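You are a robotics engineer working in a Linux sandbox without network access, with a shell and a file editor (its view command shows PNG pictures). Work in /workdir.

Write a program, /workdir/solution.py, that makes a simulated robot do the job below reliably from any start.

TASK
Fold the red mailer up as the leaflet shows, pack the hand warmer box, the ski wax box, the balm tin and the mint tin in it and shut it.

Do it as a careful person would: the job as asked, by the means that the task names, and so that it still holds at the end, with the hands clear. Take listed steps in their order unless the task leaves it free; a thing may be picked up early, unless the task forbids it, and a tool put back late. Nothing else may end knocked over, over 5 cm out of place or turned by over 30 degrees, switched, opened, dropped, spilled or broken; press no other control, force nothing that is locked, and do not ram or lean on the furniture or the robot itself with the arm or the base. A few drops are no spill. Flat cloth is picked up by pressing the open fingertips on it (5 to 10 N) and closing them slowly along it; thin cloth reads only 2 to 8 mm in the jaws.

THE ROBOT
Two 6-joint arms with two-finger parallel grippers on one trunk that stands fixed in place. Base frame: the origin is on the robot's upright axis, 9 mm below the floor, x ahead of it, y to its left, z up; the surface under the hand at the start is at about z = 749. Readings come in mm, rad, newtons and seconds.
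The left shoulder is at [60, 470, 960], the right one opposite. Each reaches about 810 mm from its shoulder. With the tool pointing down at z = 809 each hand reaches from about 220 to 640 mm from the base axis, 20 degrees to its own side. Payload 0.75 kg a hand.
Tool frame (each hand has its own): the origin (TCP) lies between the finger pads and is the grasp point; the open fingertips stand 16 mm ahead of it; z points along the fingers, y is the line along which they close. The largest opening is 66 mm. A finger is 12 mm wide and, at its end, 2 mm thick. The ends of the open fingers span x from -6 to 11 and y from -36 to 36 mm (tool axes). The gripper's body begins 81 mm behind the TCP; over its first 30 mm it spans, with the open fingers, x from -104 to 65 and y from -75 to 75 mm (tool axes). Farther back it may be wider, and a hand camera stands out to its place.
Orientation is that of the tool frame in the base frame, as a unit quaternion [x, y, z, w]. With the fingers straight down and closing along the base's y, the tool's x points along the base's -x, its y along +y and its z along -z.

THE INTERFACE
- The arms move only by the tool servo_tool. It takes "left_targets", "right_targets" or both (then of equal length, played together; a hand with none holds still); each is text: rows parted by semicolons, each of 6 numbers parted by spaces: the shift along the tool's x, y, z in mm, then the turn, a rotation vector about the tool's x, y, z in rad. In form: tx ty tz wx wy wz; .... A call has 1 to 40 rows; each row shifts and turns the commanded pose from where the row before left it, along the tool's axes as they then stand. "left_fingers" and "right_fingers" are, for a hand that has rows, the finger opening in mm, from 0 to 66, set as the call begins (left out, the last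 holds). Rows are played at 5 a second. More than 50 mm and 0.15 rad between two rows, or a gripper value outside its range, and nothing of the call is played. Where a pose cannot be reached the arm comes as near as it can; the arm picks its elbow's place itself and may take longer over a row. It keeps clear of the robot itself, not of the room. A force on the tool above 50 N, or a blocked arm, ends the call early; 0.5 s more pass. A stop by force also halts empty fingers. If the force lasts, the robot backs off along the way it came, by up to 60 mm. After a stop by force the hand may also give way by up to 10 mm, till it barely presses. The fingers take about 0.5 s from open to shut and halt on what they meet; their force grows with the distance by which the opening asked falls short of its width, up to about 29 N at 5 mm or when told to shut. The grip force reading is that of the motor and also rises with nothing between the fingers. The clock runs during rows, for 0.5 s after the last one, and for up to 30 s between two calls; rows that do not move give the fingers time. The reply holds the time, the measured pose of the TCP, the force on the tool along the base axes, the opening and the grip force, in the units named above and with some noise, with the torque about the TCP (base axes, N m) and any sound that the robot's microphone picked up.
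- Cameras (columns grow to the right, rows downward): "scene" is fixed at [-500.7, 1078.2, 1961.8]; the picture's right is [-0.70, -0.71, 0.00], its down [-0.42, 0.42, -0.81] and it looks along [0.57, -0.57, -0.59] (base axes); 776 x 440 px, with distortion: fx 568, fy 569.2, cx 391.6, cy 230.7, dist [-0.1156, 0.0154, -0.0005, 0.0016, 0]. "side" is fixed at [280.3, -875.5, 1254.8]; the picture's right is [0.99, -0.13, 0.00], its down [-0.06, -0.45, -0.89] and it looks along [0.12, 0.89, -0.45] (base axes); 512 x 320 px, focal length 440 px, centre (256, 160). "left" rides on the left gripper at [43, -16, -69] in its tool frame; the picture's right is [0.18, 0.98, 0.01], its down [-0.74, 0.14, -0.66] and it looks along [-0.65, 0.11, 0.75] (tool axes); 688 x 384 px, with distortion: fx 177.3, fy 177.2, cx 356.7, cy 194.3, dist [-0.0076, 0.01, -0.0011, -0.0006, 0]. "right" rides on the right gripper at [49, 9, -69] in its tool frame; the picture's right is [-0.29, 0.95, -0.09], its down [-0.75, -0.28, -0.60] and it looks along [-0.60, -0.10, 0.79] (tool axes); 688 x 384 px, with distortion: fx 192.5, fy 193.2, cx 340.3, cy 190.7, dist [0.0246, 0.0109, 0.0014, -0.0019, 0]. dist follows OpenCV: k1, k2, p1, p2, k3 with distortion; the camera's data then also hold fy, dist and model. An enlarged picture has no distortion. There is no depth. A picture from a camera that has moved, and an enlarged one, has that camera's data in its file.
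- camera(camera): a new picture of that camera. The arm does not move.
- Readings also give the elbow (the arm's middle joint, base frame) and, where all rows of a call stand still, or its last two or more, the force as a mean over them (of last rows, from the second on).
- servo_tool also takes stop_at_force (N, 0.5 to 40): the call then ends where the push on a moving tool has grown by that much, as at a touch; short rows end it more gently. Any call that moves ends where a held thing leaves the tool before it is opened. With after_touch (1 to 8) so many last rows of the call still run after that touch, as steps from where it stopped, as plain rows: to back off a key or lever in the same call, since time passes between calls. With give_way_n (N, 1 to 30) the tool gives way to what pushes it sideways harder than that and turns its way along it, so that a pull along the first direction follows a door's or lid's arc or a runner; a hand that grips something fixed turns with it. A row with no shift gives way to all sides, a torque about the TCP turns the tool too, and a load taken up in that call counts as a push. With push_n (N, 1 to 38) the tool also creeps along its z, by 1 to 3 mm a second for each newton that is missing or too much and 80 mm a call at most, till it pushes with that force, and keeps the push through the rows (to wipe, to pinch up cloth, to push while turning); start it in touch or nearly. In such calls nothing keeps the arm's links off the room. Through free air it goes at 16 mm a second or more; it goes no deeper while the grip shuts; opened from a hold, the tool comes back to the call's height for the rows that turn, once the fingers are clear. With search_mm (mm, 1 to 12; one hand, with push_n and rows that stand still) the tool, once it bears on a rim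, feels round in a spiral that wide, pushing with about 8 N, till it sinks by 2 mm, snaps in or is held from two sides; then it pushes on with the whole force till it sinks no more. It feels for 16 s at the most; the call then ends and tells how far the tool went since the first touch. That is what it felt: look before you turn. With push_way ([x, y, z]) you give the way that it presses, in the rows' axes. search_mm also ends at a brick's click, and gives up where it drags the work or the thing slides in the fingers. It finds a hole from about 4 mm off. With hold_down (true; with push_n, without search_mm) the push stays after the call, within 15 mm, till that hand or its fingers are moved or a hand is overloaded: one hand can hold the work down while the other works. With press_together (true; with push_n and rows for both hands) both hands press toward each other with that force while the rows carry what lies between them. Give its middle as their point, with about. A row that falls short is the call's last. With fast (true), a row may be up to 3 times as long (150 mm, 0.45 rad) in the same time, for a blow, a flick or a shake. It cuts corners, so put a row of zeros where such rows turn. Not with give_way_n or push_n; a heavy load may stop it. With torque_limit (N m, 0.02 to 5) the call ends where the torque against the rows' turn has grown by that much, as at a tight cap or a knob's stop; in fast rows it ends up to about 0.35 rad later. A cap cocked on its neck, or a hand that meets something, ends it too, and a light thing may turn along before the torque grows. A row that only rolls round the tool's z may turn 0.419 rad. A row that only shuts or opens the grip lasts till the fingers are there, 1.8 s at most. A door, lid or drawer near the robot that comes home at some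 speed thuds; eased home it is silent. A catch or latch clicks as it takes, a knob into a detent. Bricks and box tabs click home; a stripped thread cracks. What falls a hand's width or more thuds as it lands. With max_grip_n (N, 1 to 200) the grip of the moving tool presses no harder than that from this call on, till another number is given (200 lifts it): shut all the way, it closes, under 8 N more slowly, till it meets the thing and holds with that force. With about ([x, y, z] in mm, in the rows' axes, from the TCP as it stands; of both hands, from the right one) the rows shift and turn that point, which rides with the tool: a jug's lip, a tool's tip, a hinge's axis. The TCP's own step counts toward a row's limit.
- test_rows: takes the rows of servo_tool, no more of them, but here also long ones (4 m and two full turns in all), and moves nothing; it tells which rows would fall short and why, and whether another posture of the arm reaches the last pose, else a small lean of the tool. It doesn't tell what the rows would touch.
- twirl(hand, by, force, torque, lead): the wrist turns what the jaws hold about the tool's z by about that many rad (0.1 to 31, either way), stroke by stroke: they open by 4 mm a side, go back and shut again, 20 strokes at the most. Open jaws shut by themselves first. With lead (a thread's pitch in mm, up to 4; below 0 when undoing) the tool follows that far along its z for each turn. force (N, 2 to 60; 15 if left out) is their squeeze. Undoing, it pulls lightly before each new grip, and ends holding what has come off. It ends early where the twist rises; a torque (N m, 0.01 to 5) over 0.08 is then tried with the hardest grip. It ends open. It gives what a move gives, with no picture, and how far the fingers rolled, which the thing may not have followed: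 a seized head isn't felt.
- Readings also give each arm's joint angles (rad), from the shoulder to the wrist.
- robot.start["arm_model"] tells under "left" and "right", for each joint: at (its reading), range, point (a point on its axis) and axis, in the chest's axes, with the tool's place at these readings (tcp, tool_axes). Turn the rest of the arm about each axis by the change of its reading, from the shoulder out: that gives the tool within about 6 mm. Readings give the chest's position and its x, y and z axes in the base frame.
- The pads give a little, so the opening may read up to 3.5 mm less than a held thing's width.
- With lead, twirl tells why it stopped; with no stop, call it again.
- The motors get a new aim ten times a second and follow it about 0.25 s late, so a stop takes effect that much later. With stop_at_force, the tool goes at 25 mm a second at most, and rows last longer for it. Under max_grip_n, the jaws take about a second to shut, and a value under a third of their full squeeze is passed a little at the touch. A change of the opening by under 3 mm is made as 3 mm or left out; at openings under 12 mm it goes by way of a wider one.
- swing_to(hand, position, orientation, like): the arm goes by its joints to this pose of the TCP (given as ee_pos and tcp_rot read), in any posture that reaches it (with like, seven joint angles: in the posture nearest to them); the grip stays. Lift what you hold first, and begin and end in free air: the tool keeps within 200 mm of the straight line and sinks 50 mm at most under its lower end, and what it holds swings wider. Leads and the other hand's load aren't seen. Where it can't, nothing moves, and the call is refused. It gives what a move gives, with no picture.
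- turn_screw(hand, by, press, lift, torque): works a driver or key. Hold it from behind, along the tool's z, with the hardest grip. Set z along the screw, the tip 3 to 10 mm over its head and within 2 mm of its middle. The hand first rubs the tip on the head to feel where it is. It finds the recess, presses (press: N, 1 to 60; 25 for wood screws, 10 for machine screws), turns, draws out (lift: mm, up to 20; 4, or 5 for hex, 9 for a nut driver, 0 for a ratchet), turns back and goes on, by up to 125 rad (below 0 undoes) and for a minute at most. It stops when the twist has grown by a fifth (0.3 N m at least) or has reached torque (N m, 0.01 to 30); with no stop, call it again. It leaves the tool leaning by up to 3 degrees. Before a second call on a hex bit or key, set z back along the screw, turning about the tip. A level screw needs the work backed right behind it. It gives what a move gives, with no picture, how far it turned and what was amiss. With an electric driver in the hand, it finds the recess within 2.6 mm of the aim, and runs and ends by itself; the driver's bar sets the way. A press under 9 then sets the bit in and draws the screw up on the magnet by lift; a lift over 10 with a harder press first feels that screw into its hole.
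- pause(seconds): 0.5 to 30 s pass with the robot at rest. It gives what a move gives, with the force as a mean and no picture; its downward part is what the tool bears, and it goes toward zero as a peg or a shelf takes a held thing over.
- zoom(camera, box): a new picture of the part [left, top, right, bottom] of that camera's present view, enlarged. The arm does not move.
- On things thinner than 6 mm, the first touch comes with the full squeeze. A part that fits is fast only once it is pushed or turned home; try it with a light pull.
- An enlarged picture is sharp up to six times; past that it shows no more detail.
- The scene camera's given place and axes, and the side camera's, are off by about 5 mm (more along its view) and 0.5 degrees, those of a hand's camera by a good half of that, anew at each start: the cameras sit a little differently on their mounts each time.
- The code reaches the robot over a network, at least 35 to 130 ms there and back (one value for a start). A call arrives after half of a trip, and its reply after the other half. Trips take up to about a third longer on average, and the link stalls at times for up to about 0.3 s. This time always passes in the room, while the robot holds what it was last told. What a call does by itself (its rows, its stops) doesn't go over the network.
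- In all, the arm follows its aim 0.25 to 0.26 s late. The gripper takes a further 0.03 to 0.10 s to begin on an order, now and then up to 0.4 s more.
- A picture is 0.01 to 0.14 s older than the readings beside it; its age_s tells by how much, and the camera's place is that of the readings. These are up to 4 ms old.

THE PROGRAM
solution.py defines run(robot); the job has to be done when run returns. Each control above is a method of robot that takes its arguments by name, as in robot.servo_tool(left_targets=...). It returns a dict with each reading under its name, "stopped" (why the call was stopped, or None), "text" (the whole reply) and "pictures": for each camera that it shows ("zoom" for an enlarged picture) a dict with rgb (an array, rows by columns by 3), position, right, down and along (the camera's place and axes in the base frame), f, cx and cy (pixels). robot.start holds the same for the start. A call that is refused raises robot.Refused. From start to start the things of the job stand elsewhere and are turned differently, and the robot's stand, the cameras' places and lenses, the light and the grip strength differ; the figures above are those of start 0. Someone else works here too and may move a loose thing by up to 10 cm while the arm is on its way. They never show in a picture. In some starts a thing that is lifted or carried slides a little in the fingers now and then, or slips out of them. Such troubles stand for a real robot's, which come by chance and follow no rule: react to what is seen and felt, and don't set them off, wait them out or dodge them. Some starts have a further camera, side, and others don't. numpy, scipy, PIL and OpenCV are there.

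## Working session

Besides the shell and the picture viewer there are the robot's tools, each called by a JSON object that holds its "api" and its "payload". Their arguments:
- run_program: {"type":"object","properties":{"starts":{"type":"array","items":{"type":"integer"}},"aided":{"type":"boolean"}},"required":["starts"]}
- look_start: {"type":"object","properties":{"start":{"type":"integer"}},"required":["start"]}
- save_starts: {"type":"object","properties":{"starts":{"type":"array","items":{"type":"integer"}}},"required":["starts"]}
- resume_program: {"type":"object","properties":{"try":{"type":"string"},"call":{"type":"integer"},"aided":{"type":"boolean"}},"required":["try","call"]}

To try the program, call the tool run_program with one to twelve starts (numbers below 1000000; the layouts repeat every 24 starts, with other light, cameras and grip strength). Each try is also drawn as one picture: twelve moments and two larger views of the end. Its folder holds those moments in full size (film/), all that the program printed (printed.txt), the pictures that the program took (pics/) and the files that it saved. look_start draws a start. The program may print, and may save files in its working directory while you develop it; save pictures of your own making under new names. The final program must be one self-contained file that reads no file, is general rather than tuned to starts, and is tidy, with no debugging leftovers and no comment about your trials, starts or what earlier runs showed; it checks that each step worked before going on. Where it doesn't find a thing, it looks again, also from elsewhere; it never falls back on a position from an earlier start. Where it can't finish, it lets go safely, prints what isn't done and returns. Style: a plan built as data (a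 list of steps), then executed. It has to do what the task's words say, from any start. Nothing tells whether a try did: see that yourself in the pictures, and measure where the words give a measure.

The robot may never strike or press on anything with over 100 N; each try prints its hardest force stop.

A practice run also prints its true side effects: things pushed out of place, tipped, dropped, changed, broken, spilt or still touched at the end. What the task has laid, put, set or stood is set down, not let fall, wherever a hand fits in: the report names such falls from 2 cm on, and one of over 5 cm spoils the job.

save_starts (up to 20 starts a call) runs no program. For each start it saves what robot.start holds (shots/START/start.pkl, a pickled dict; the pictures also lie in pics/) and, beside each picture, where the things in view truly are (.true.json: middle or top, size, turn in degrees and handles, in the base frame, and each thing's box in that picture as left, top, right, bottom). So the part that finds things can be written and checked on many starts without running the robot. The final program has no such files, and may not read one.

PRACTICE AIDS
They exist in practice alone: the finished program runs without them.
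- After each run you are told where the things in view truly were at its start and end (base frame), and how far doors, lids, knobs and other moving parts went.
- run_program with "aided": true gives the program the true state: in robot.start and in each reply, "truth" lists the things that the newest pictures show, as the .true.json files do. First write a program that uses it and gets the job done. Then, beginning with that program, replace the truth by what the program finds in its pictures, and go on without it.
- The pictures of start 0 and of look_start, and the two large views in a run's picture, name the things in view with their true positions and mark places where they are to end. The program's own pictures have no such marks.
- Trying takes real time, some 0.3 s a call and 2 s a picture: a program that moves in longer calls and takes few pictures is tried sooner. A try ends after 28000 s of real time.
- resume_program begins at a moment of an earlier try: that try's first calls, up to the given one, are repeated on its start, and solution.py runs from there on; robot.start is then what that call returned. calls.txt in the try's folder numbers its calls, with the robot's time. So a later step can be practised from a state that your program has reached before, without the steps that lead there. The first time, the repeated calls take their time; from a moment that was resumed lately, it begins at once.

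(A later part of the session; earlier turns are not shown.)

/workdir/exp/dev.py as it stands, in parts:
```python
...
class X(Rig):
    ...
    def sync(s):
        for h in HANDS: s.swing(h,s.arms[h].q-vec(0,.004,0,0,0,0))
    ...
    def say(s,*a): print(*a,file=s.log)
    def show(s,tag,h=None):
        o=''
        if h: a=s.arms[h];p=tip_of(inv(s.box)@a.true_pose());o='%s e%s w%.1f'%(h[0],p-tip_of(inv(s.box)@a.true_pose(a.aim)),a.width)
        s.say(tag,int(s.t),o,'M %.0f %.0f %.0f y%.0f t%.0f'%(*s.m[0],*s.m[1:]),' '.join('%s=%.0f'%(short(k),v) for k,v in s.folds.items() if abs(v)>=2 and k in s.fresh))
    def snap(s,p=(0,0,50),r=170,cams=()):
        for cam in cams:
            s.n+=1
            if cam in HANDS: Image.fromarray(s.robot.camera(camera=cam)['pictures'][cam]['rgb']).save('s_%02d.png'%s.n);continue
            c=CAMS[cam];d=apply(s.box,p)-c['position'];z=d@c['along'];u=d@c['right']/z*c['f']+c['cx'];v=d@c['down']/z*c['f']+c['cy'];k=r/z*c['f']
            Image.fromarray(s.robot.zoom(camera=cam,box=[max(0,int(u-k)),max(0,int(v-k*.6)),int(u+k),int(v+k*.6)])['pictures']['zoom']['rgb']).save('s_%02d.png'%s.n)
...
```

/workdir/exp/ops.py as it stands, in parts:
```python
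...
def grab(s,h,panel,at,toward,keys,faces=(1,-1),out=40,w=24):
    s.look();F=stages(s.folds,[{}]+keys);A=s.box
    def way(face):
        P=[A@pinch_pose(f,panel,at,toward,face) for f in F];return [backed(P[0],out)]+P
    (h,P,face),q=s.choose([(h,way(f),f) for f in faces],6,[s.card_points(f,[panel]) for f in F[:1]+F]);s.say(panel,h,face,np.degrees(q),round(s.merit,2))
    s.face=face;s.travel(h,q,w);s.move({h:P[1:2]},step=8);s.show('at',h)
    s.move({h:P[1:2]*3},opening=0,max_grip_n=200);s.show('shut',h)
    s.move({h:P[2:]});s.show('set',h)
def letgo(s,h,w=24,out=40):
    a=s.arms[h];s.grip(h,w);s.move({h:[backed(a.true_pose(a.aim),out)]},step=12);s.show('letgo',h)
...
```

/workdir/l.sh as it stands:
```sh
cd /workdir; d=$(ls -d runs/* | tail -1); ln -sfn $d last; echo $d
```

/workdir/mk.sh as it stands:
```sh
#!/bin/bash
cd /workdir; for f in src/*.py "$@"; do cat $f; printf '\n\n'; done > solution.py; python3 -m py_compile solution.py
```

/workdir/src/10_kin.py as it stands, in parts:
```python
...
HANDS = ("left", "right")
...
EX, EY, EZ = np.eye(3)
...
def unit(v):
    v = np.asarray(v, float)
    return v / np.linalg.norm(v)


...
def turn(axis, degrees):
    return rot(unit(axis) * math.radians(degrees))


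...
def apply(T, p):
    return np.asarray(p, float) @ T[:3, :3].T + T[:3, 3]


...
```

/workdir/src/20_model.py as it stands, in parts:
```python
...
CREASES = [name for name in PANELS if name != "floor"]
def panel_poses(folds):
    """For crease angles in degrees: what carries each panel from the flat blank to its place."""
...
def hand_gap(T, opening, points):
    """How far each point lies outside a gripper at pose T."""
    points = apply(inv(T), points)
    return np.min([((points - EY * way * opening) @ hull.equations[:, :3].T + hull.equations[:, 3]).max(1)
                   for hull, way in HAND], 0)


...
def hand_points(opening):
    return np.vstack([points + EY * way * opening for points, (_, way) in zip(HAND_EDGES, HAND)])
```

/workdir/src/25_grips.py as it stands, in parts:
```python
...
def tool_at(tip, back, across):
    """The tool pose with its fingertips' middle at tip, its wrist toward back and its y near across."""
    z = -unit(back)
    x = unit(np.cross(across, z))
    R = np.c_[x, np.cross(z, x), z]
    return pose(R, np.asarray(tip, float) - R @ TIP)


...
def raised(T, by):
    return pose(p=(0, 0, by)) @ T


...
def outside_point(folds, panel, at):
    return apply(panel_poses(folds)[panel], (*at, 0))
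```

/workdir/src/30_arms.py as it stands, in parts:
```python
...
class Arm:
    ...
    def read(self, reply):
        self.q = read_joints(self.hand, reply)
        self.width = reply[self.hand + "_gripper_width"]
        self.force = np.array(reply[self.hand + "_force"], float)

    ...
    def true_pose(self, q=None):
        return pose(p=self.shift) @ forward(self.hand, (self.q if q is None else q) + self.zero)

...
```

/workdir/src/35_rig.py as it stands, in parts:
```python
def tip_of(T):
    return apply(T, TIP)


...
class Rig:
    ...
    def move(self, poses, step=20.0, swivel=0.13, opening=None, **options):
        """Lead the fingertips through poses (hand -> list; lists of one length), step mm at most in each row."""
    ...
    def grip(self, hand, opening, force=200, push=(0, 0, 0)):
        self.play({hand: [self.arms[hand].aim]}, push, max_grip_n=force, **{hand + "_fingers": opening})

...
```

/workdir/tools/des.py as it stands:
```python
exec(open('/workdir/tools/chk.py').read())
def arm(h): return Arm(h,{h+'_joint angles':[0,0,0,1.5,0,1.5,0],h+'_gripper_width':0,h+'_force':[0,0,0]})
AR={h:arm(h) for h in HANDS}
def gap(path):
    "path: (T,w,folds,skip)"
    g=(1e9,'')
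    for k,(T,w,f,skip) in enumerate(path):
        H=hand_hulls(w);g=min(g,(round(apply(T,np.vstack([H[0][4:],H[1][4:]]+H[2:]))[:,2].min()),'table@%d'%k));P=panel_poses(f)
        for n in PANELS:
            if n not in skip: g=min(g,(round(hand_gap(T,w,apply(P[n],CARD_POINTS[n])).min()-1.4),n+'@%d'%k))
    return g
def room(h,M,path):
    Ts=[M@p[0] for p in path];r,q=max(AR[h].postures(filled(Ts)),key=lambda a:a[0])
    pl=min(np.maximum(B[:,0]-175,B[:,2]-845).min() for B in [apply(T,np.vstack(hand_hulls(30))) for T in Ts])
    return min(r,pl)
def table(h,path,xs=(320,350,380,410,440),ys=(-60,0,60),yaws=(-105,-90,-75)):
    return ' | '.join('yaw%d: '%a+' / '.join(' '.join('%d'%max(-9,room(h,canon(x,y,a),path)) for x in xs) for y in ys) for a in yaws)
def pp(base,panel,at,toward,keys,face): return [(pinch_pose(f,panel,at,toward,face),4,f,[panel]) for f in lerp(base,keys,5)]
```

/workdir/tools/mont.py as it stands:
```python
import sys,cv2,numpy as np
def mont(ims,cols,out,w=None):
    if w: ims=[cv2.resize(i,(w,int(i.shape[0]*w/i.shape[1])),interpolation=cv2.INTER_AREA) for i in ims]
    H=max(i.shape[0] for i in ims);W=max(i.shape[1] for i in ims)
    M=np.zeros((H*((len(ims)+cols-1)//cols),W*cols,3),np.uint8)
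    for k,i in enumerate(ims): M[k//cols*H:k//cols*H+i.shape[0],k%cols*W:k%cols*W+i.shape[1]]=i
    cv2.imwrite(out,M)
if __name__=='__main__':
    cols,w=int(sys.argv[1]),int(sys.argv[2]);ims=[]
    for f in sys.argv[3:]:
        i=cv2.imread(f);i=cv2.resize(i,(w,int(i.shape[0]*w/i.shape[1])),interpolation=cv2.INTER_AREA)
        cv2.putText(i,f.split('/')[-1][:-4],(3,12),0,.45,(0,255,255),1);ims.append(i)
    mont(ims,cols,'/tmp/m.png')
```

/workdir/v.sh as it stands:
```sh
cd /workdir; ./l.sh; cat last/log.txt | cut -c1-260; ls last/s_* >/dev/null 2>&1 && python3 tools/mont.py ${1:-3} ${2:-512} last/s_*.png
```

```bash
cd /workdir && ./v.sh 3 450 | grep -v "^at\|^shut"
```

```text
runs/042_start14
0.9266436805261122
in 542 l e[-6.7  5.3 -1.8] w0.0 M 352 -5 745 y-89 t6 o+=5 i+=9 fe+=-6 be+=8 i-=17 be-=51
out 546 l e[ 1.6 -0.9 -0. ] w0.0 M 337 -21 735 y-83 t0 F=82 B=67 i+=9 fe+=-6 be+=8 i-=17 be-=25
in 552 l e[-0.8  0.9 -0.5] w0.0 M 336 -21 735 y-83 t0 F=84 B=66 i+=9 fe+=-6 be+=8 i-=13 fe-=-6 be-=25
out 555 l e[0.1 0.3 1.1] w0.0 M 336 -21 735 y-83 t0 F=86 B=67 i+=9 fe+=-6 be+=8 i-=13 be-=25
lift 556 r e[1.1 0.8 0.5] w49.9 M 336 -21 735 y-83 t0 F=86 B=66 i+=9 fe+=-6 be+=8 i-=13 be-=25
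hold 569 l e[ 1.9 -2.1  0.4] w49.5 M 357 -18 735 y-90 t0 F=84 B=66 fe+=-6 be+=8 i-=13 fe-=-6 be-=25
0.9176519766881555
in 580 r e[6.7 8.1 2.1] w0.0 M 364 -16 735 y-88 t0 F=86 B=59 be+=132 i-=13 fe-=-6 be-=25
out 584 r e[-0.9  0.6  0.8] w0.0 M 364 -16 735 y-88 t0 F=86 B=58 i+=9 fe+=-6 be+=68 i-=13 fe-=-6 be-=25
in 590 r e[ 1.6  0.4 -0.9] w0.0 M 363 -16 735 y-89 t0 F=77 B=60 i+=9 fe+=154 be+=68 i-=13 fe-=-6 be-=25
out 593 r e[-0.5  0.7  0.1] w0.0 M 363 -16 735 y-89 t0 F=75 B=60 i+=9 fe+=80 be+=68 i-=13 fe-=-6 be-=25
[ 12.   31.4 125.8  80.   47.6 -58.1]
in 605 r e[ 1.9 -1.1 -1. ] w22.1 M 363 -16 743 y-89 t5 o+=8 t+=5 i+=18 fe+=80 be+=68 o-=5 i-=13 fe-=-6 be-=25
outer 608 r e[ 1.8 -1.9 -0.3] w2.3 M 362 -17 736 y-89 t1 o+=82 i+=7 fe+=87 be+=85 i-=13 fe-=-6 be-=25
top 611 r e[-2.2 -0.1  3.8] w2.3 M 363 -18 735 y-88 t0 F=75 B=58 o+=11 t+=94 i+=9 fe+=80 be+=68 i-=13 fe-=-6 be-=25
free 615 r e[ 0.9 -0.  -1.6] w24.2 M 363 -18 735 y-89 t0 F=75 B=62 o+=35 t+=48 i+=10 fe+=80 be+=68 i-=13 fe-=-6 be-=25
lift 616 l e[-0.3  1.5 -0.5] w49.7 M 362 -16 735 y-88 t0 F=79 B=56 o+=35 t+=48 i+=10 fe+=80 i-=13 fe-=-6 be-=25
back ear- left -1 [-28.6  40.7  83.4 -42.   60.1  47. ] 0.34
set 630 l e[1.3 2.  0.7] w1.8 M 377 -23 735 y-81 t0 F=75 B=70 t+=48 i+=10 fe+=79 i-=13 fe-=-6 be-=73
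[55, 55, 55, 55, 55, 53, 53, 45, 38, 31, 25, 20, 15, 9]
[ 13.4  38.2 111.7  74.8  59.5 -53.4]
up 639 r e[ 2.3 -1.5 -0.1] w53.4 M 375 -21 735 y-83 t0 F=78 B=71 o+=74 t+=67 i+=16 fe+=85 be+=83 be-=75
set 641 l e[-0.8  1.3 -1.2] w1.8 M 376 -19 735 y-83 t0 F=76 B=90 o+=72 t+=68 i+=17 fe+=84 be+=88 be-=83
r0 642 r e[0.1 2.1 1.4] w53.6 M 377 -20 735 y-83 t0 F=78 B=91 o+=79 t+=78 i+=19 fe+=86 be+=89 be-=82
r1 643 r e[-1.7  2.3  6.2] w45.3 M 377 -20 735 y-83 t0 F=78 B=91 o+=85 t+=72 i+=33 fe+=99 be+=89 be-=82
TEXT ['stopped in row 3 (right hand): the held thing left the tool; the commanded pose is now the measured one']
r2 648 r e[-2.5  3.3  5.2] w38.0 M 376 -21 735 y-82 t0 F=79 B=88 o+=90 t+=56 i+=66 fe+=104 be+=90 be-=81
r3 650 r e[-0.6  1.8  3.4] w30.8 M 376 -21 735 y-82 t0 F=78 B=89 o+=88 t+=76 i+=64 fe+=89 be+=89 fe-=-6 be-=81
r4 651 r e[-1.7  0.9  3.3] w25.5 M 376 -21 735 y-82 t0 F=78 B=89 o+=88 t+=76 i+=74 fe+=89 be+=89 fe-=-6 be-=81
r5 652 r e[-1.1 -0.2  1.6] w18.6 M 375 -22 735 y-82 t0 F=78 B=88 o+=89 t+=75 i+=89 fe+=89 be+=89 fe-=-6 be-=81
r6 653 r e[-2.   0.1  1.7] w15.4 M 375 -22 735 y-82 t0 F=80 B=88 o+=89 t+=74 i+=95 fe+=89 be+=89 fe-=-6 be-=81
click 654 r e[-1.5  0.8  2.3] w8.3 M 376 -22 735 y-82 t1 o+=90 t+=70 i+=110 fe+=90 be+=90 fe-=-6 be-=81
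[-1.  -1.  -4.2]
open 657 r e[-1.4  0.6  2.1] w34.5 M 376 -23 735 y-82 t1 o+=88 t+=68 i+=91 fe+=89 be+=89 fe-=-6 be-=80
free 658 r e[-1.6  0.7  1.4] w34.3 M 379 -24 735 y-80 t1 o+=50 t+=48 i+=60 fe+=80 fe-=-6 be-=79
letgo 662 l e[2.1 0.5 0.5] w23.7 M 373 -40 735 y-75 t0 F=81 B=69 o+=50 t+=48 i+=60 fe+=79 fe-=-6 be-=46
```

```bash
cd /workdir
./v.sh 4 400 >/dev/null; awk '$2>640' last/calls.txt | tr '\n' ';'
```

```text
264 641.5 s servo_tool;265 642.7 s servo_tool;266 643.9 s servo_tool;267 645.6 s servo_tool;268 646.5 s swing_to;269 647.3 s swing_to;270 648.3 s servo_tool;271 648.4 s zoom;272 648.6 s camera;273 650.0 s servo_tool;274 651.1 s servo_tool;275 652.2 s servo_tool;276 653.2 s servo_tool;277 654.8 s servo_tool;278 654.9 s zoom;279 655.1 s camera;280 657.3 s servo_tool;281 658.9 s servo_tool;282 659.0 s zoom;283 659.2 s camera;284 660.6 s servo_tool;285 662.2 s servo_tool;
```

View /tmp/m.png

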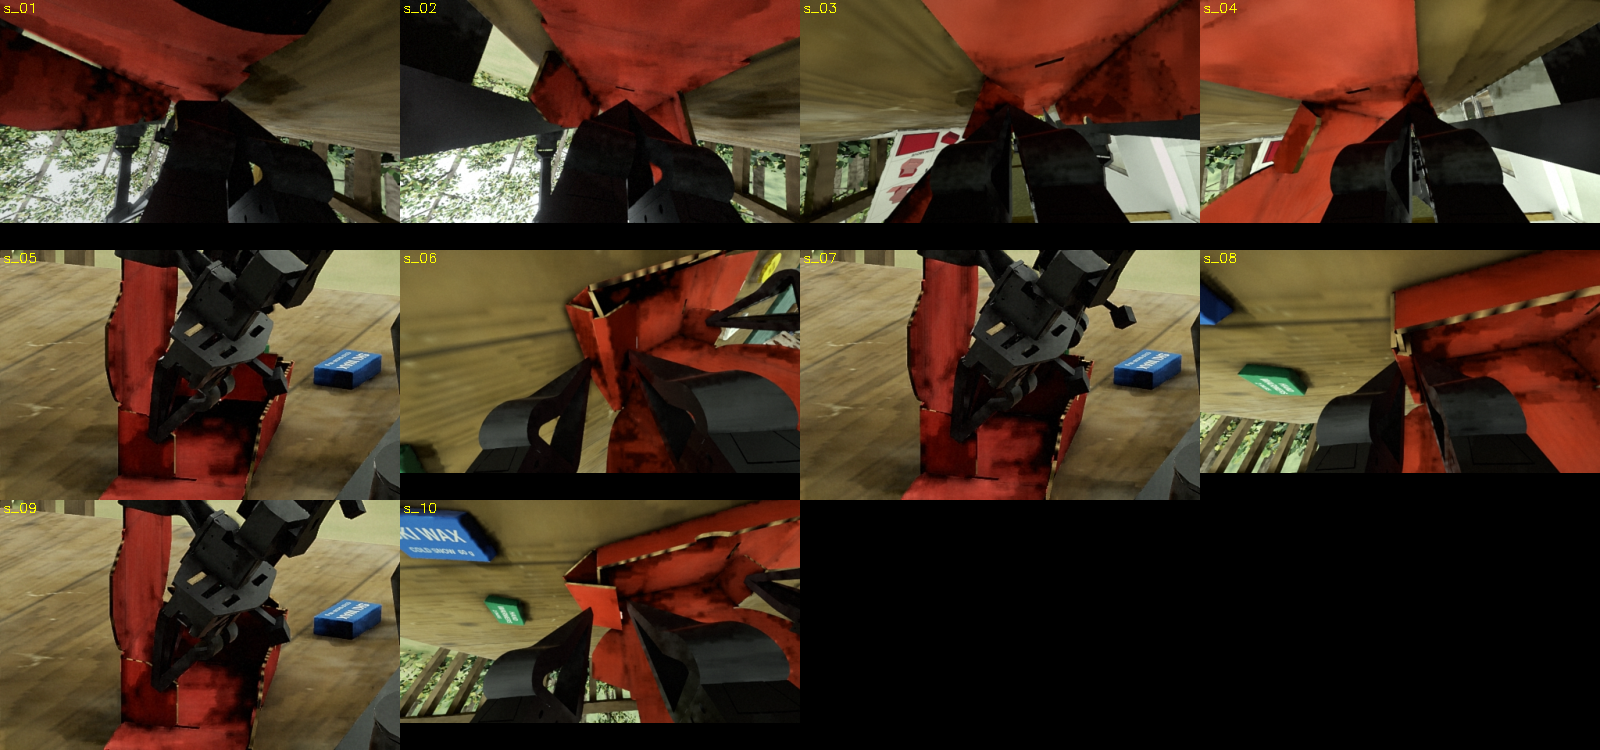

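```bash
cd /workdir && cat > exp/f8.py <<'E'
def main(s):
    L,R=HANDS;s.sync();a=s.arms[R];s.show('sync',R)
    def seat(g,d,F):
        T=a.true_pose(a.aim)
        s.move({R:[T]*3},opening=0,max_grip_n=g,loose=True);s.show('sq%d'%g,R)
        s.move({R:[raised(T,-d)]*2},push=(0,0,-F),step=2,loose=True);s.show('down',R)
        s.move({R:[raised(T,-d)]},loose=True);s.show('ease',R)
    seat(4,4,8);seat(10,4,18)
    s.grip(R,0,4);letgo(s,L);s.show('b',R)
    grab(s,L,'front',(-30,-90),-125,[{'front':91}]);letgo(s,L)
    seat(4,3,8);seat(10,3,18);s.snap(cams=('right','side'))
    s.move({R:[a.true_pose(a.aim)]},opening=30,loose=True);s.show('open',R)
E
./mk.sh exp/dev.py exp/ops.py exp/f8.py
```

```text
(no output)
```

{"api": "resume_program", "payload": {"try": "042_start14", "call": 276, "aided": true}}

```text
start 14: the program ran to its end; ended at 691 s after 27 calls; force stops 0; side effects: the hand isn't clear of post box; picture: runs/043_start14/film.png
truly, at the start (base frame, mm): red mailer middle [357.0, 6.0, 735.0], turned -93.0 degrees; hand warmer box middle [453.0, -316.0, 741.0], turned -24.0 degrees; red mailer inside top [361.0, 6.0, 736.0], turned -93.0 degrees; ski wax box middle [340.0, -300.0, 742.0], turned 87.0 degrees; balm tin middle [326.0, 293.0, 742.0], turned -116.0 degrees; mint tin middle [445.0, 304.0, 742.0], turned -64.0 degrees; red mailer left wall top middle [364.0, 161.0, 735.0], turned to -0.0 degrees (shut 90.0, open 0.0); red mailer left outer wall middle [363.0, 128.0, 735.0], turned to -0.0 degrees (shut 90.0, open 0.0); red mailer left inner wall middle [366.0, 192.0, 735.0], turned to -0.0 degrees (shut 90.0, open 0.0); red mailer left back ear middle [441.0, 115.0, 735.0], turned to 0.0 degrees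 (shut 90.0, open 0.0); red mailer left front ear middle [283.0, 122.0, 735.0], turned to -0.0 degrees (shut 90.0, open 0.0); red mailer left lid wing middle [521.0, 102.0, 735.0], turned to 0.0 degrees (shut 90.0, open 0.0); red mailer back wall middle [438.0, 2.0, 735.0], turned to -0.0 degrees (shut 90.0, open 0.0); red mailer front wall middle [277.0, 10.0, 735.0], turned to 0.0 degrees (shut 90.0, open 0.0); red mailer lid middle [516.0, -1.0, 735.0], turned to -0.0 degrees (shut 90.0, open 0.0); red mailer right front ear middle [273.0, -103.0, 735.0], turned to -0.0 degrees (shut 90.0, open 0.0)
truly, at the end (base frame, mm): red mailer middle [377.0, -28.0, 735.0], turned -81.0 degrees; hand warmer box middle [453.0, -316.0, 741.0], turned -24.0 degrees; red mailer inside top [381.0, -28.0, 736.0], turned -81.0 degrees; ski wax box middle [313.0, -281.0, 742.0], turned 82.0 degrees; balm tin middle [326.0, 293.0, 742.0], turned -116.0 degrees; mint tin middle [445.0, 304.0, 742.0], turned -64.0 degrees; red mailer right inner wall middle [390.0, -114.0, 766.0], turned to 100.2 degrees (shut 90.0, open 0.0); red mailer right outer wall middle [391.0, -121.0, 764.0], turned to 89.6 degrees (shut 90.0, open 0.0); red mailer right front ear middle [362.0, -122.0, 762.0], turned to 89.4 degrees (shut 90.0, open 0.0); red mailer right wall top middle [391.0, -117.0, 793.0], turned to 79.0 degrees (shut 90.0, open 0.0); red mailer right back ear middle [423.0, -112.0, 765.0], turned to 89.4 degrees (shut 90.0, open 0.0); red mailer left front ear middle [306.0, 74.0, 762.0], turned to -6.5 degrees (shut 90.0, open 0.0); red mailer front wall middle [326.0, -36.0, 763.0], turned to 90.4 degrees (shut 90.0, open 0.0); red mailer back wall middle [431.0, -19.0, 764.0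], turned to 82.2 degrees (shut 90.0, open 0.0); red mailer right lid wing middle [458.0, -120.0, 842.0], turned to 0.1 degrees (shut 90.0, open 0.0); red mailer left back ear middle [399.0, 82.0, 764.0], turned to 46.2 degrees (shut 90.0, open 0.0)
truly, parts that move: red mailer left wall top turns from 90 (shut) to 0 (open) degrees: -0 at the start, -1.1 to 0.3 on the way, 0.3 at the end; red mailer left outer wall turns from 90 (shut) to 0 (open) degrees: -0 at the start, -0.9 to 4.8 on the way, 0.5 at the end; red mailer left inner wall turns from 90 (shut) to 0 (open) degrees: -0 at the start, -0 to 17.1 on the way, 13.5 at the end; red mailer left back ear turns from 90 (shut) to 0 (open) degrees: 0 at the start, -0.5 to 82.5 on the way, 46.2 at the end; red mailer left front ear turns from 90 (shut) to 0 (open) degrees: -0 at the start, -6.6 to -0 on the way, -6.5 at the end; red mailer left lid wing turns from 90 (shut) to 0 (open) degrees: 0 at the start, 0 to 0.4 on the way, 0.4 at the end; red mailer back wall turns from 90 (shut) to 0 (open) degrees: -0 at the start, -0 to 89.4 on the way, 82.2 at the end; red mailer front wall turns from 90 (shut) to 0 (open) degrees: 0 at the start, 0 to 90.5 on the way, 90.4 at the end
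```

```bash
cd /workdir && ./v.sh 2 500 | grep -v "^at"
```

```text
runs/043_start14
TEXT ['stopped in row 2 (right hand): the held thing left the tool; the commanded pose is now the measured one']
sync 656 r e[ 0.7 -1.  -2.2] w14.5 M 377 -23 737 y-81 t1 o+=89 t+=70 i+=100 fe+=89 be+=89 fe-=-6 be-=81
sq4 657 r e[ 1.8  0.  -1.3] w11.7 M 377 -23 738 y-81 t1 o+=90 t+=70 i+=105 fe+=90 be+=89 fe-=-6 be-=81
down 659 r e[ 1.3 -2.6 -4.5] w11.5 M 376 -23 735 y-82 t0 F=80 B=89 o+=90 t+=70 i+=106 fe+=90 be+=90 fe-=-6 be-=81
ease 660 r e[ 1.8 -2.5 -5.3] w11.3 M 376 -23 735 y-81 t0 F=79 B=87 o+=90 t+=70 i+=106 fe+=90 be+=90 fe-=-6 be-=80
sq10 661 r e[ 1.8 -2.4 -5.3] w9.9 M 376 -22 735 y-81 t0 F=79 B=87 o+=90 t+=70 i+=108 fe+=90 be+=90 fe-=-6 be-=81
down 663 r e[ 2.5 -2.4 -4.6] w9.7 M 376 -23 735 y-81 t0 F=81 B=87 o+=90 t+=74 i+=106 fe+=90 be+=90 fe-=-6 be-=80
ease 664 r e[ 2.7 -2.4 -5.5] w9.4 M 376 -23 735 y-81 t0 F=81 B=87 o+=90 t+=75 i+=105 fe+=90 be+=90 fe-=-6 be-=80
letgo 668 l e[-1.3  0.2 -0.7] w23.7 M 377 -21 741 y-80 t3 o+=90 t+=75 i+=105 fe+=90 be+=90 fe-=-6 be-=46
b 668 r e[ 2.3 -0.5 -5.1] w9.4 M 377 -21 741 y-80 t3 o+=90 t+=75 i+=105 fe+=90 be+=90 fe-=-6 be-=46
front left 1 [-59.4  26.2 111.7 -29.7   6.   51.1] 0.08
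shut 676 l e[-0.7 -0.8 -0.4] w1.8 M 375 -22 740 y-79 t3 F=81 B=89 o+=90 t+=75 i+=105 fe+=90 be+=90 fe-=-6
set 677 l e[-0.4 -0.2 -0.7] w1.8 M 377 -22 740 y-80 t3 F=90 B=82 o+=90 t+=75 i+=105 fe+=90 be+=90 fe-=-6
letgo 681 l e[ 1.1  0.8 -1.6] w23.7 M 377 -22 740 y-80 t3 F=90 o+=90 t+=75 i+=105 fe+=90 be+=90 fe-=-6 be-=46
sq4 682 r e[ 3.8  0.7 -5.1] w9.4 M 378 -22 740 y-80 t3 F=90 o+=90 t+=75 i+=105 fe+=90 be+=90 fe-=-6 be-=46
down 684 r e[ 3.5 -0.5 -4.1] w9.7 M 377 -23 738 y-81 t2 F=90 o+=90 t+=75 i+=105 fe+=90 be+=90 fe-=-6 be-=46
ease 685 r e[ 2.5 -1.6 -4.3] w9.9 M 376 -23 736 y-81 t1 F=90 B=82 o+=90 t+=75 i+=105 fe+=90 be+=90 fe-=-6 be-=46
sq10 686 r e[ 2.2 -1.3 -4.2] w9.2 M 377 -22 738 y-81 t2 F=90 o+=90 t+=77 i+=104 fe+=90 be+=90 fe-=-6 be-=46
down 687 r e[ 4.2 -3.8 -9. ] w9.2 M 376 -23 741 y-81 t4 F=90 o+=90 t+=80 i+=100 fe+=90 be+=90 fe-=-6 be-=46
ease 689 r e[ 3.1 -4.  -9.5] w9.0 M 376 -23 741 y-81 t3 F=90 o+=90 t+=80 i+=100 fe+=90 be+=89 fe-=-6 be-=46
open 691 r e[ 3.  -4.1 -9.6] w29.9 M 377 -28 735 y-81 t0 F=90 B=82 o+=90 t+=79 i+=100 fe+=89 be+=89 fe-=-6 be-=46
```

```bash
cd /workdir; cat > exp/f8.py <<'E'
def main(s):
    L,R=HANDS;s.sync();a=s.arms[R];s.show('sync',R);s.say(s.last['text'],list(s.last))
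    def seat(g,d,F):
        T=a.true_pose(a.aim)
        s.move({R:[T]*3},opening=0,max_grip_n=g,loose=True);s.show('sq%d'%g,R)
        s.move({R:[raised(T,-d)]*2},push=(0,0,-F),step=2,loose=True);s.show('down',R)
        s.move({R:[raised(T,-d)]},loose=True);s.show('ease',R)
        s.move({R:[raised(T,-d)]*2},opening=18,loose=True);s.show('open',R)
        s.move({R:[T]},loose=True);s.show('back',R)
    seat(10,4,18);seat(15,4,25);seat(20,4,30)
    s.say(set(re.findall('[a-z_]+',s.heard)))
    letgo(s,L);letgo(s,R,out=60);s.snap(cams=('right',))
E
./mk.sh exp/dev.py exp/ops.py exp/f8.py
```

```text
(no output)
```

{"api": "resume_program", "payload": {"try": "042_start14", "call": 276, "aided": true}}

```text
start 14: the program ran to its end; ended at 687 s after 22 calls; force stops 0; side effects: none; picture: runs/044_start14/film.png
truly, at the start (base frame, mm): red mailer middle [357.0, 6.0, 735.0], turned -93.0 degrees; hand warmer box middle [453.0, -316.0, 741.0], turned -24.0 degrees; red mailer inside top [361.0, 6.0, 736.0], turned -93.0 degrees; ski wax box middle [340.0, -300.0, 742.0], turned 87.0 degrees; balm tin middle [326.0, 293.0, 742.0], turned -116.0 degrees; mint tin middle [445.0, 304.0, 742.0], turned -64.0 degrees; red mailer left wall top middle [364.0, 161.0, 735.0], turned to -0.0 degrees (shut 90.0, open 0.0); red mailer left outer wall middle [363.0, 128.0, 735.0], turned to -0.0 degrees (shut 90.0, open 0.0); red mailer left inner wall middle [366.0, 192.0, 735.0], turned to -0.0 degrees (shut 90.0, open 0.0); red mailer left back ear middle [441.0, 115.0, 735.0], turned to 0.0 degrees (shut 90.0, open 0.0); red mailer left front ear middle [283.0, 122.0, 735.0], turned to -0.0 degrees (shut 90.0, open 0.0); red mailer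 left lid wing middle [521.0, 102.0, 735.0], turned to 0.0 degrees (shut 90.0, open 0.0); red mailer back wall middle [438.0, 2.0, 735.0], turned to -0.0 degrees (shut 90.0, open 0.0); red mailer front wall middle [277.0, 10.0, 735.0], turned to 0.0 degrees (shut 90.0, open 0.0); red mailer lid middle [516.0, -1.0, 735.0], turned to -0.0 degrees (shut 90.0, open 0.0); red mailer right front ear middle [273.0, -103.0, 735.0], turned to -0.0 degrees (shut 90.0, open 0.0)
truly, at the end (base frame, mm): red mailer middle [376.0, -21.0, 735.0], turned -70.0 degrees; hand warmer box middle [453.0, -316.0, 741.0], turned -24.0 degrees; red mailer inside top [380.0, -20.0, 736.0], turned -70.0 degrees; ski wax box middle [313.0, -281.0, 742.0], turned 82.0 degrees; balm tin middle [326.0, 293.0, 742.0], turned -116.0 degrees; mint tin middle [445.0, 304.0, 742.0], turned -64.0 degrees; red mailer left lid wing middle [389.0, 93.0, 843.0], turned to 0.4 degrees (shut 90.0, open 0.0); red mailer left back ear middle [373.0, 90.0, 762.0], turned to 46.3 degrees (shut 90.0, open 0.0); red mailer right wall top middle [408.0, -106.0, 793.0], turned to 88.4 degrees (shut 90.0, open 0.0); red mailer right front ear middle [380.0, -116.0, 763.0], turned to 89.4 degrees (shut 90.0, open 0.0); red mailer left outer wall middle [333.0, 93.0, 735.0], turned to 0.0 degrees (shut 90.0, open 0.0); red mailer right inner wall middle [406.0, -102.0, 765.0], turned to 90.9 degrees (shut 90.0, open 0.0); red mailer right outer wall middle [409.0, -109.0, 764.0], turned to 89.5 degrees (shut 90.0, open 0.0); red mailer left front ear middle [286.0, 65.0, 762.0], turned to -6.5 degrees (shut 90.0, open 0.0); red mailer right lid wing middle [461.0, -100.0, 843.0], turned to 0.1 degrees (shut 90.0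, open 0.0); red mailer left wall top middle [322.0, 124.0, 735.0], turned to 0.1 degrees (shut 90.0, open 0.0)
truly, parts that move: red mailer left wall top turns from 90 (shut) to 0 (open) degrees: -0 at the start, -0 to 0.3 on the way, 0.1 at the end; red mailer left outer wall turns from 90 (shut) to 0 (open) degrees: -0 at the start, -0 to 1.1 on the way, 0 at the end; red mailer left inner wall turns from 90 (shut) to 0 (open) degrees: -0 at the start, -0 to -0 on the way, -0 at the end; red mailer left back ear turns from 90 (shut) to 0 (open) degrees: 0 at the start, 0 to 81.2 on the way, 46.3 at the end; red mailer left front ear turns from 90 (shut) to 0 (open) degrees: -0 at the start, -6.5 to -0 on the way, -6.5 at the end; red mailer left lid wing turns from 90 (shut) to 0 (open) degrees: 0 at the start, 0 to 0.4 on the way, 0.4 at the end; red mailer back wall turns from 90 (shut) to 0 (open) degrees: -0 at the start, -0 to -0 on the way, -0 at the end; red mailer front wall turns from 90 (shut) to 0 (open) degrees: 0 at the start, 0 to 88.4 on the way, 88.4 at the end
```

```bash
cd /workdir && ./v.sh 2 500 | grep -v "^at" | grep -v "^left_\|^right_"; grep "{'" last/log.txt; grep "\['" last/log.txt | tail -3
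```

```text
runs/044_start14
TEXT ['stopped in row 2 (right hand): the held thing left the tool; the commanded pose is now the measured one']
sync 656 r e[ 0.7 -1.  -2.2] w14.5 M 377 -23 737 y-81 t1 o+=89 t+=70 i+=100 fe+=89 fe-=-6 be-=81
time_s: 656.5
chest position: [0.0, -0.1, 960.0]
chest axes: [[1.0, 0.0, 0.0], [0.0, 1.0, 0.0], [0.0, 0.0, 1.0]] ['stopped', 'text', 'time_s', 'left_ee_pos', 'left_tcp_rot', 'left_force', 'left_ft_torque', 'left_gripper_width', 'left_grasp_force', 'left_joint angles', 'left_elbow', 'right_ee_pos', 'right_tcp
sq10 658 r e[ 1.4 -1.5 -2.6] w9.4 M 377 -22 737 y-81 t1 o+=90 t+=70 i+=110 fe+=90 fe-=-6 be-=81
down 660 r e[ 2.8 -3.7 -2.3] w9.2 M 375 -23 735 y-82 t0 F=80 B=88 o+=90 t+=71 i+=109 fe+=90 fe-=-6 be-=81
ease 661 r e[ 2.3 -3.  -2.7] w9.2 M 375 -22 735 y-82 t0 F=81 B=88 o+=90 t+=71 i+=109 fe+=90 fe-=-6 be-=81
open 663 r e[ 2.6 -3.  -2.7] w18.4 M 376 -23 735 y-81 t1 o+=89 t+=69 i+=101 fe+=89 fe-=-6 be-=80
back 664 r e[ 0.8 -3.1 -2.9] w18.4 M 378 -24 736 y-80 t1 o+=89 t+=67 i+=96 fe+=89 fe-=-6 be-=79
sq15 666 r e[ 2.8 -2.2 -2.9] w9.2 M 379 -23 736 y-80 t1 o+=90 t+=70 i+=110 fe+=90 fe-=-6 be-=80
down 668 r e[ 3.6 -3.3 -1.7] w9.2 M 377 -23 735 y-80 t0 F=80 B=86 o+=90 t+=76 i+=104 fe+=90 fe-=-6 be-=80
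ease 669 r e[ 2.7 -3.5 -1.5] w9.2 M 377 -23 735 y-81 t0 F=83 B=88 o+=90 t+=76 i+=104 fe+=90 fe-=-6 be-=80
open 671 r e[ 3.7 -3.4 -1.7] w18.2 M 383 -25 735 y-77 t1 F=82 o+=90 t+=76 i+=104 fe+=90 fe-=-6 be-=77
back 672 r e[ 3.9 -3.8 -2.8] w18.2 M 384 -25 735 y-77 t1 F=82 o+=90 t+=76 i+=104 fe+=90 fe-=-6 be-=76
sq20 674 r e[ 4.7 -3.2 -2.6] w9.7 M 385 -22 736 y-77 t0 F=81 B=87 o+=90 t+=76 i+=104 fe+=89 fe-=-6 be-=77
TEXT ['heard: click']
down 676 r e[ 4.4 -4.6 -4.4] w9.7 M 384 -22 735 y-78 t0 F=88 B=88 o+=90 t+=89 i+=91 fe+=89 fe-=-6 be-=77
ease 677 r e[ 4.8 -4.5 -5.3] w9.4 M 385 -22 735 y-78 t0 F=88 B=89 o+=90 t+=90 i+=91 fe+=89 fe-=-6 be-=78
open 679 r e[ 4.5 -5.4 -5.6] w18.4 M 388 -23 735 y-76 t0 F=88 B=89 o+=90 t+=88 i+=91 fe+=89 fe-=-6 be-=75
back 680 r e[ 4.1 -4.6 -3.8] w18.6 M 388 -24 737 y-75 t1 F=88 o+=90 t+=88 i+=91 fe+=89 fe-=-6 be-=75
{'onetime_s', 'commanded', 'right', 'joints', 'left_force', 'about', 'right_tcp_rot', 'of', 'heard', 'left_ft_torque', 'held', 'right_gripper_width', 'force', 'chest', 'left_ee_pos', 'right_elbow', 'position', 'z', 'measured', 'allow', 'left_mean', 'now', 'sto
letgo 684 l e[ 0.9 -0.   0.2] w23.7 M 377 -22 735 y-69 t0 F=88 B=90 o+=90 t+=88 i+=91 fe+=89 fe-=-6 be-=46
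letgo 687 r e[-0.4  0.7  0.1] w24.4 M 376 -21 735 y-70 t0 F=89 B=90 o+=90 t+=88 i+=91 fe+=89 fe-=-6 be-=46
{'onetime_s', 'commanded', 'right', 'joints', 'left_force', 'about', 'right_tcp_rot', 'of', 'heard', 'left_ft_torque', 'held', 'right_gripper_width', 'force', 'chest', 'left_ee_pos', 'right_elbow', 'position', 'z', 'measured', 'allow', 'left_mean', 'now', 'stopped', 'time_s', 'right_force', 'in', 'right_ee_pos', 'hand', 'thing', 'turn', 'row', 'the', 'is', 'left_gripper_width', 'angles', 'tool', 'clicktime_s', 'left_tcp_rot', 'left_joint', 'axes', 'right_joint', 'left', 'right_grasp_force', 'left_grasp_force', 'right_mean', 'right_ft_torque', 'pose', 'a', 's', 'left_elbow'}
TEXT ['stopped in row 2 (right hand): the held thing left the tool; the commanded pose is now the measured one']
chest axes: [[1.0, 0.0, 0.0], [0.0, 1.0, 0.0], [0.0, 0.0, 1.0]] ['stopped', 'text', 'time_s', 'left_ee_pos', 'left_tcp_rot', 'left_force', 'left_ft_torque', 'left_gripper_width', 'left_grasp_force', 'left_joint angles', 'left_elbow', 'right_ee_pos', 'right_tcp_rot', 'right_force', 'right_ft_torque', 'right_gripper_width', 'right_grasp_force', 'right_joint angles', 'right_elbow', 'chest position', 'chest axes', 'truth', 'pictures']
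TEXT ['heard: click']
```

```bash
cd /workdir
tail -1 last/calls.txt; python3 - <<'E'
exec(open('tools/des.py').read())
BOX={k:90 for k in CREASES};BOX.update({'lid':0,'tuck':0,'wing+':0,'wing-':0})
def T(p): return table('left',p,yaws=(-90,))
for ps in (30,45,60):
    for f in (1,-1):
        p=pp(BOX,'wing-',(-112,170),180-ps,[{'wing-':0},{'wing-':115}],f);print('wing',ps,f,gap(p),T(p))
B={**BOX,'wing-':60,'wing+':60}
for ps in (0,15,30):
    for f in (1,-1):
      for base in (BOX,):
        p=pp(base,'tuck',(-55,234),180-ps,[{'tuck':0},{'tuck':125}],f);print('tuck',ps,f,gap(p),T(p))
E
```

```text
298 687.2 s camera
wing 30 1 (18, 'lid@5') yaw-90: -9 -9 -9 -9 -9 / -9 -9 -9 -9 -9 / -9 -9 -9 -9 -9
wing 30 -1 (18, 'lid@5') yaw-90: 16 14 12 9 5 / 23 24 24 22 20 / 28 30 31 28 25
wing 45 1 (17, 'lid@5') yaw-90: -1 -4 -9 -9 -9 / -9 0 -2 -9 -1 / -9 -9 -9 0 -4
wing 45 -1 (17, 'lid@5') yaw-90: -1 -3 0 2 4 / -1 -1 -3 -4 0 / 3 1 0 -1 -4
wing 60 1 (11, 'tuck@5') yaw-90: -9 -9 -9 -9 -9 / -9 -9 -9 -9 -9 / -9 -9 -9 -9 -9
wing 60 -1 (14, 'tuck@5') yaw-90: 24 22 19 12 2 / 19 21 23 25 25 / 15 16 18 21 23
tuck 0 1 (-12, 'wing-@5') yaw-90: 28 26 23 20 17 / 31 29 27 24 21 / 33 31 29 27 24
tuck 0 -1 (-12, 'wing-@5') yaw-90: 28 26 23 20 17 / 27 28 27 24 21 / 22 23 24 25 24
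tuck 15 1 (-4, 'wing-@5') yaw-90: 22 23 21 19 17 / 27 26 24 22 20 / 29 28 26 25 22
tuck 15 -1 (-1, 'wing-@5') yaw-90: 24 23 21 19 17 / 17 20 22 22 20 / 11 14 17 19 21
tuck 30 1 (-2, 'outer-@5') yaw-90: -2 1 5 9 13 / 3 8 12 16 17 / 12 16 20 21 19
tuck 30 -1 (10, 'wing-@5') yaw-90: 6 17 17 16 14 / 6 9 12 15 17 / -1 2 6 9 13
```

```bash
cd /workdir && python3 - <<'E'
exec(open('tools/des.py').read())
BOX={k:90 for k in CREASES};BOX.update({'lid':0,'tuck':0,'wing+':0,'wing-':0})
def T(p,h='left'): return table(h,p,yaws=(-90,))
for ps in (0,10):
    for f in (1,-1):
        p=pp(BOX,'tuck',(-55,232),180-ps,[{'tuck':0},{'tuck':125}],f);print('tuck',ps,f,gap(p),T(p))
def corner(lid,wing,gam,face,sg=-1,a=22,b=22,s=183):
    W='wing'+('+' if sg>0 else '-');f={**BOX,'tuck':70,'lid':lid,'wing+':wing,'wing-':wing}
    A=outside_point(f,W,(sg*(82+a),s));B=outside_point(f,'lid',(sg*(82-b),s));L=panel_poses(f)['lid'][:3,:3];c=unit(A-B)
    out=np.cross(c,L[:,1]);out*=np.sign(out[0]*sg);g=math.radians(gam)
    return tool_at((A+B)/2,out*math.cos(g)+L[:,1]*math.sin(g),c*face),np.linalg.norm(A-B),f,['lid',W]
for g0,g1 in ((60,0),(60,30),(45,45),(60,60),(45,0),(60,-20)):
    for face in (1,-1):
        p=[corner(0,55,g0,face),corner(0,97,g0,face)]+[corner(l,97,np.interp(l,(0,55),(g0,g1)),face) for l in (18,36,55,70)];print(g0,g1,face,gap(p),T(p),[int(x[1]) for x in p[:2]])
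for lean in (45,55):
  for az in (0,25,45):
    for roll in (0,90,180,270):
        l=math.radians(lean);d=turn(EZ,az)@-EY;b=d*math.sin(l)+EZ*math.cos(l);p=[]
        for lid,t in ((52,65),(52,90),(54,112),(70,100)):
            f={**BOX,'lid':lid,'tuck':t,'wing+':90,'wing-':90};p.append((tool_at(apply(panel_poses(f)['tuck'],(20,208.5+27,-5)),b,turn(b,roll)@np.cross(EZ,d)),0,f,['tuck'] if t<100 else []))
        U=corner(54,97,45,1)
        print(lean,az,roll,gap(p),T(p,'right'),min(round(hand_gap(corner(54,97,45,ff)[0],33,apply(p[2][0],hand_points(0))).min()) for ff in (1,-1)))
print([tip_of(x[0]) for x in p])
E
```

```text
tuck 0 1 (-12, 'wing-@5') yaw-90: 28 26 23 20 17 / 31 29 27 24 21 / 34 32 29 27 24
tuck 0 -1 (-12, 'wing-@5') yaw-90: 28 26 23 20 17 / 27 28 27 24 21 / 22 23 24 25 24
tuck 10 1 (-9, 'wing-@5') yaw-90: 26 24 22 20 17 / 29 27 25 23 21 / 31 29 28 26 23
tuck 10 -1 (-6, 'wing-@5') yaw-90: 26 24 22 20 17 / 21 23 25 23 20 / 16 18 20 21 23
60 0 1 (0, 'inner-@5') yaw-90: 18 3 -9 -9 -9 / 29 23 13 -2 -9 / 36 31 26 18 1 [40, 31]
60 0 -1 (0, 'inner-@5') yaw-90: 13 4 -9 -9 -9 / 19 14 8 -3 -9 / 21 18 13 7 -1 [40, 31]
60 30 1 (2, 'inner-@5') yaw-90: 3 3 -9 -9 -9 / 11 11 12 -2 -9 / 19 19 19 18 1 [40, 31]
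60 30 -1 (0, 'tuck@0') yaw-90: 3 4 -9 -9 -9 / 11 11 8 -3 -9 / 18 18 13 7 -1 [40, 31]
45 45 1 (3, 'inner-@5') yaw-90: -9 -9 -9 -9 -9 / -2 0 -2 -9 -9 / -9 -9 -9 -2 -9 [40, 31]
45 45 -1 (3, 'inner-@5') yaw-90: 4 -3 -9 -9 -9 / -2 0 -2 -9 -9 / 0 2 2 -5 -9 [40, 31]
60 60 1 (2, 'inner-@5') yaw-90: -9 -9 -9 -9 -9 / -9 -9 -9 -9 -9 / -9 -9 -9 -9 -9 [40, 31]
60 60 -1 (0, 'tuck@0') yaw-90: -9 -6 -9 -9 -9 / -9 -6 2 -1 -9 / -9 -6 2 4 2 [40, 31]
45 0 1 (0, 'inner-@5') yaw-90: 11 -3 -9 -9 -9 / 22 16 3 -9 -9 / 29 24 17 5 -9 [40, 31]
45 0 -1 (0, 'inner-@5') yaw-90: 6 -5 -9 -9 -9 / 10 5 -2 -9 -9 / 12 7 2 -5 -9 [40, 31]
60 -20 1 (-1, 'inner-@5') yaw-90: 18 3 -9 -9 -9 / 23 20 13 -2 -9 / 26 23 20 15 1 [40, 31]
60 -20 -1 (-1, 'inner-@5') yaw-90: 13 4 -9 -9 -9 / 19 14 8 -3 -9 / 20 17 13 7 -1 [40, 31]
45 0 0 (3, 'tuck@2') yaw-90: -9 -9 -9 1 30 / -9 -9 -9 1 27 / -9 -9 -9 1 17 10
45 0 90 (6, 'front@3') yaw-90: -9 -7 16 37 35 / -9 -7 16 29 28 / -9 -7 16 20 18 7
45 0 180 (3, 'tuck@2') yaw-90: -9 -9 18 37 35 / -9 -9 18 29 27 / -9 -9 18 19 18 9
45 0 270 (6, 'front@3') yaw-90: -9 -7 16 36 35 / -9 -7 16 29 27 / -9 -7 16 19 17 -12
45 25 0 (2, 'tuck@2') yaw-90: -9 -9 -9 8 21 / -9 -9 -9 8 26 / -9 -9 -9 8 27 35
45 25 90 (4, 'tuck@2') yaw-90: -9 -7 19 24 21 / -9 -7 19 28 26 / -9 -7 19 29 27 25
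45 25 180 (2, 'tuck@2') yaw-90: -9 -9 16 24 21 / -9 -9 16 29 26 / -9 -9 16 29 27 33
45 25 270 (4, 'tuck@2') yaw-90: -9 -7 17 24 21 / -9 -7 17 29 26 / -9 -7 17 29 27 23
45 45 0 (3, 'front@3') yaw-90: -9 -9 8 4 0 / -9 -9 8 6 3 / -9 -9 8 11 8 47
45 45 90 (2, 'tuck@2') yaw-90: -7 9 7 3 0 / -7 9 9 6 3 / -7 9 13 10 8 42
45 45 180 (3, 'front@3') yaw-90: -9 3 7 3 0 / -9 3 9 6 3 / -9 3 13 11 9 54
45 45 270 (2, 'tuck@2') yaw-90: -7 7 8 4 0 / -7 7 9 6 3 / -7 7 13 11 9 54
55 0 0 (3, 'tuck@2') yaw-90: -9 -9 -9 0 30 / -9 -9 -9 0 25 / -9 -9 -9 0 16 15
55 0 90 (5, 'front@3') yaw-90: -9 -9 13 34 33 / -9 -9 13 27 25 / -9 -9 13 18 16 10
55 0 180 (3, 'tuck@2') yaw-90: -9 -9 15 34 33 / -9 -9 15 26 25 / -9 -9 15 17 16 13
55 0 270 (5, 'front@3') yaw-90: -9 -9 13 33 32 / -9 -9 13 26 25 / -9 -9 13 17 15 -7
55 25 0 (3, 'front@3') yaw-90: -9 -9 -9 8 31 / -9 -9 -9 8 32 / -9 -9 -9 8 26 38
55 25 90 (4, 'tuck@2') yaw-90: -9 -9 16 34 31 / -9 -9 16 35 32 / -9 -9 16 28 26 39
55 25 180 (3, 'tuck@2') yaw-90: -9 -9 13 34 31 / -9 -9 13 35 32 / -9 -9 13 28 26 44
55 25 270 (4, 'tuck@2') yaw-90: -9 -9 10 22 31 / -9 -9 10 22 32 / -9 -9 10 22 26 41
55 45 0 (3, 'front@3') yaw-90: -9 -9 7 14 7 / -9 -9 7 18 14 / -9 -9 7 16 12 49
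55 45 90 (3, 'tuck@2') yaw-90: -9 0 19 21 18 / -9 0 19 17 14 / -9 0 19 15 12 58
55 45 180 (3, 'front@3') yaw-90: -9 1 22 20 17 / -9 1 21 17 13 / -9 1 19 15 12 64
55 45 270 (3, 'tuck@2') yaw-90: -9 5 10 21 18 / -9 5 10 18 14 / -9 5 10 16 12 63
[array([ 20. , -53.6, 113.8]), array([ 20. , -48.3, 103. ]), array([ 20. , -41.4,  92.9]), array([ 20. , -52.6,  67.7])]
```

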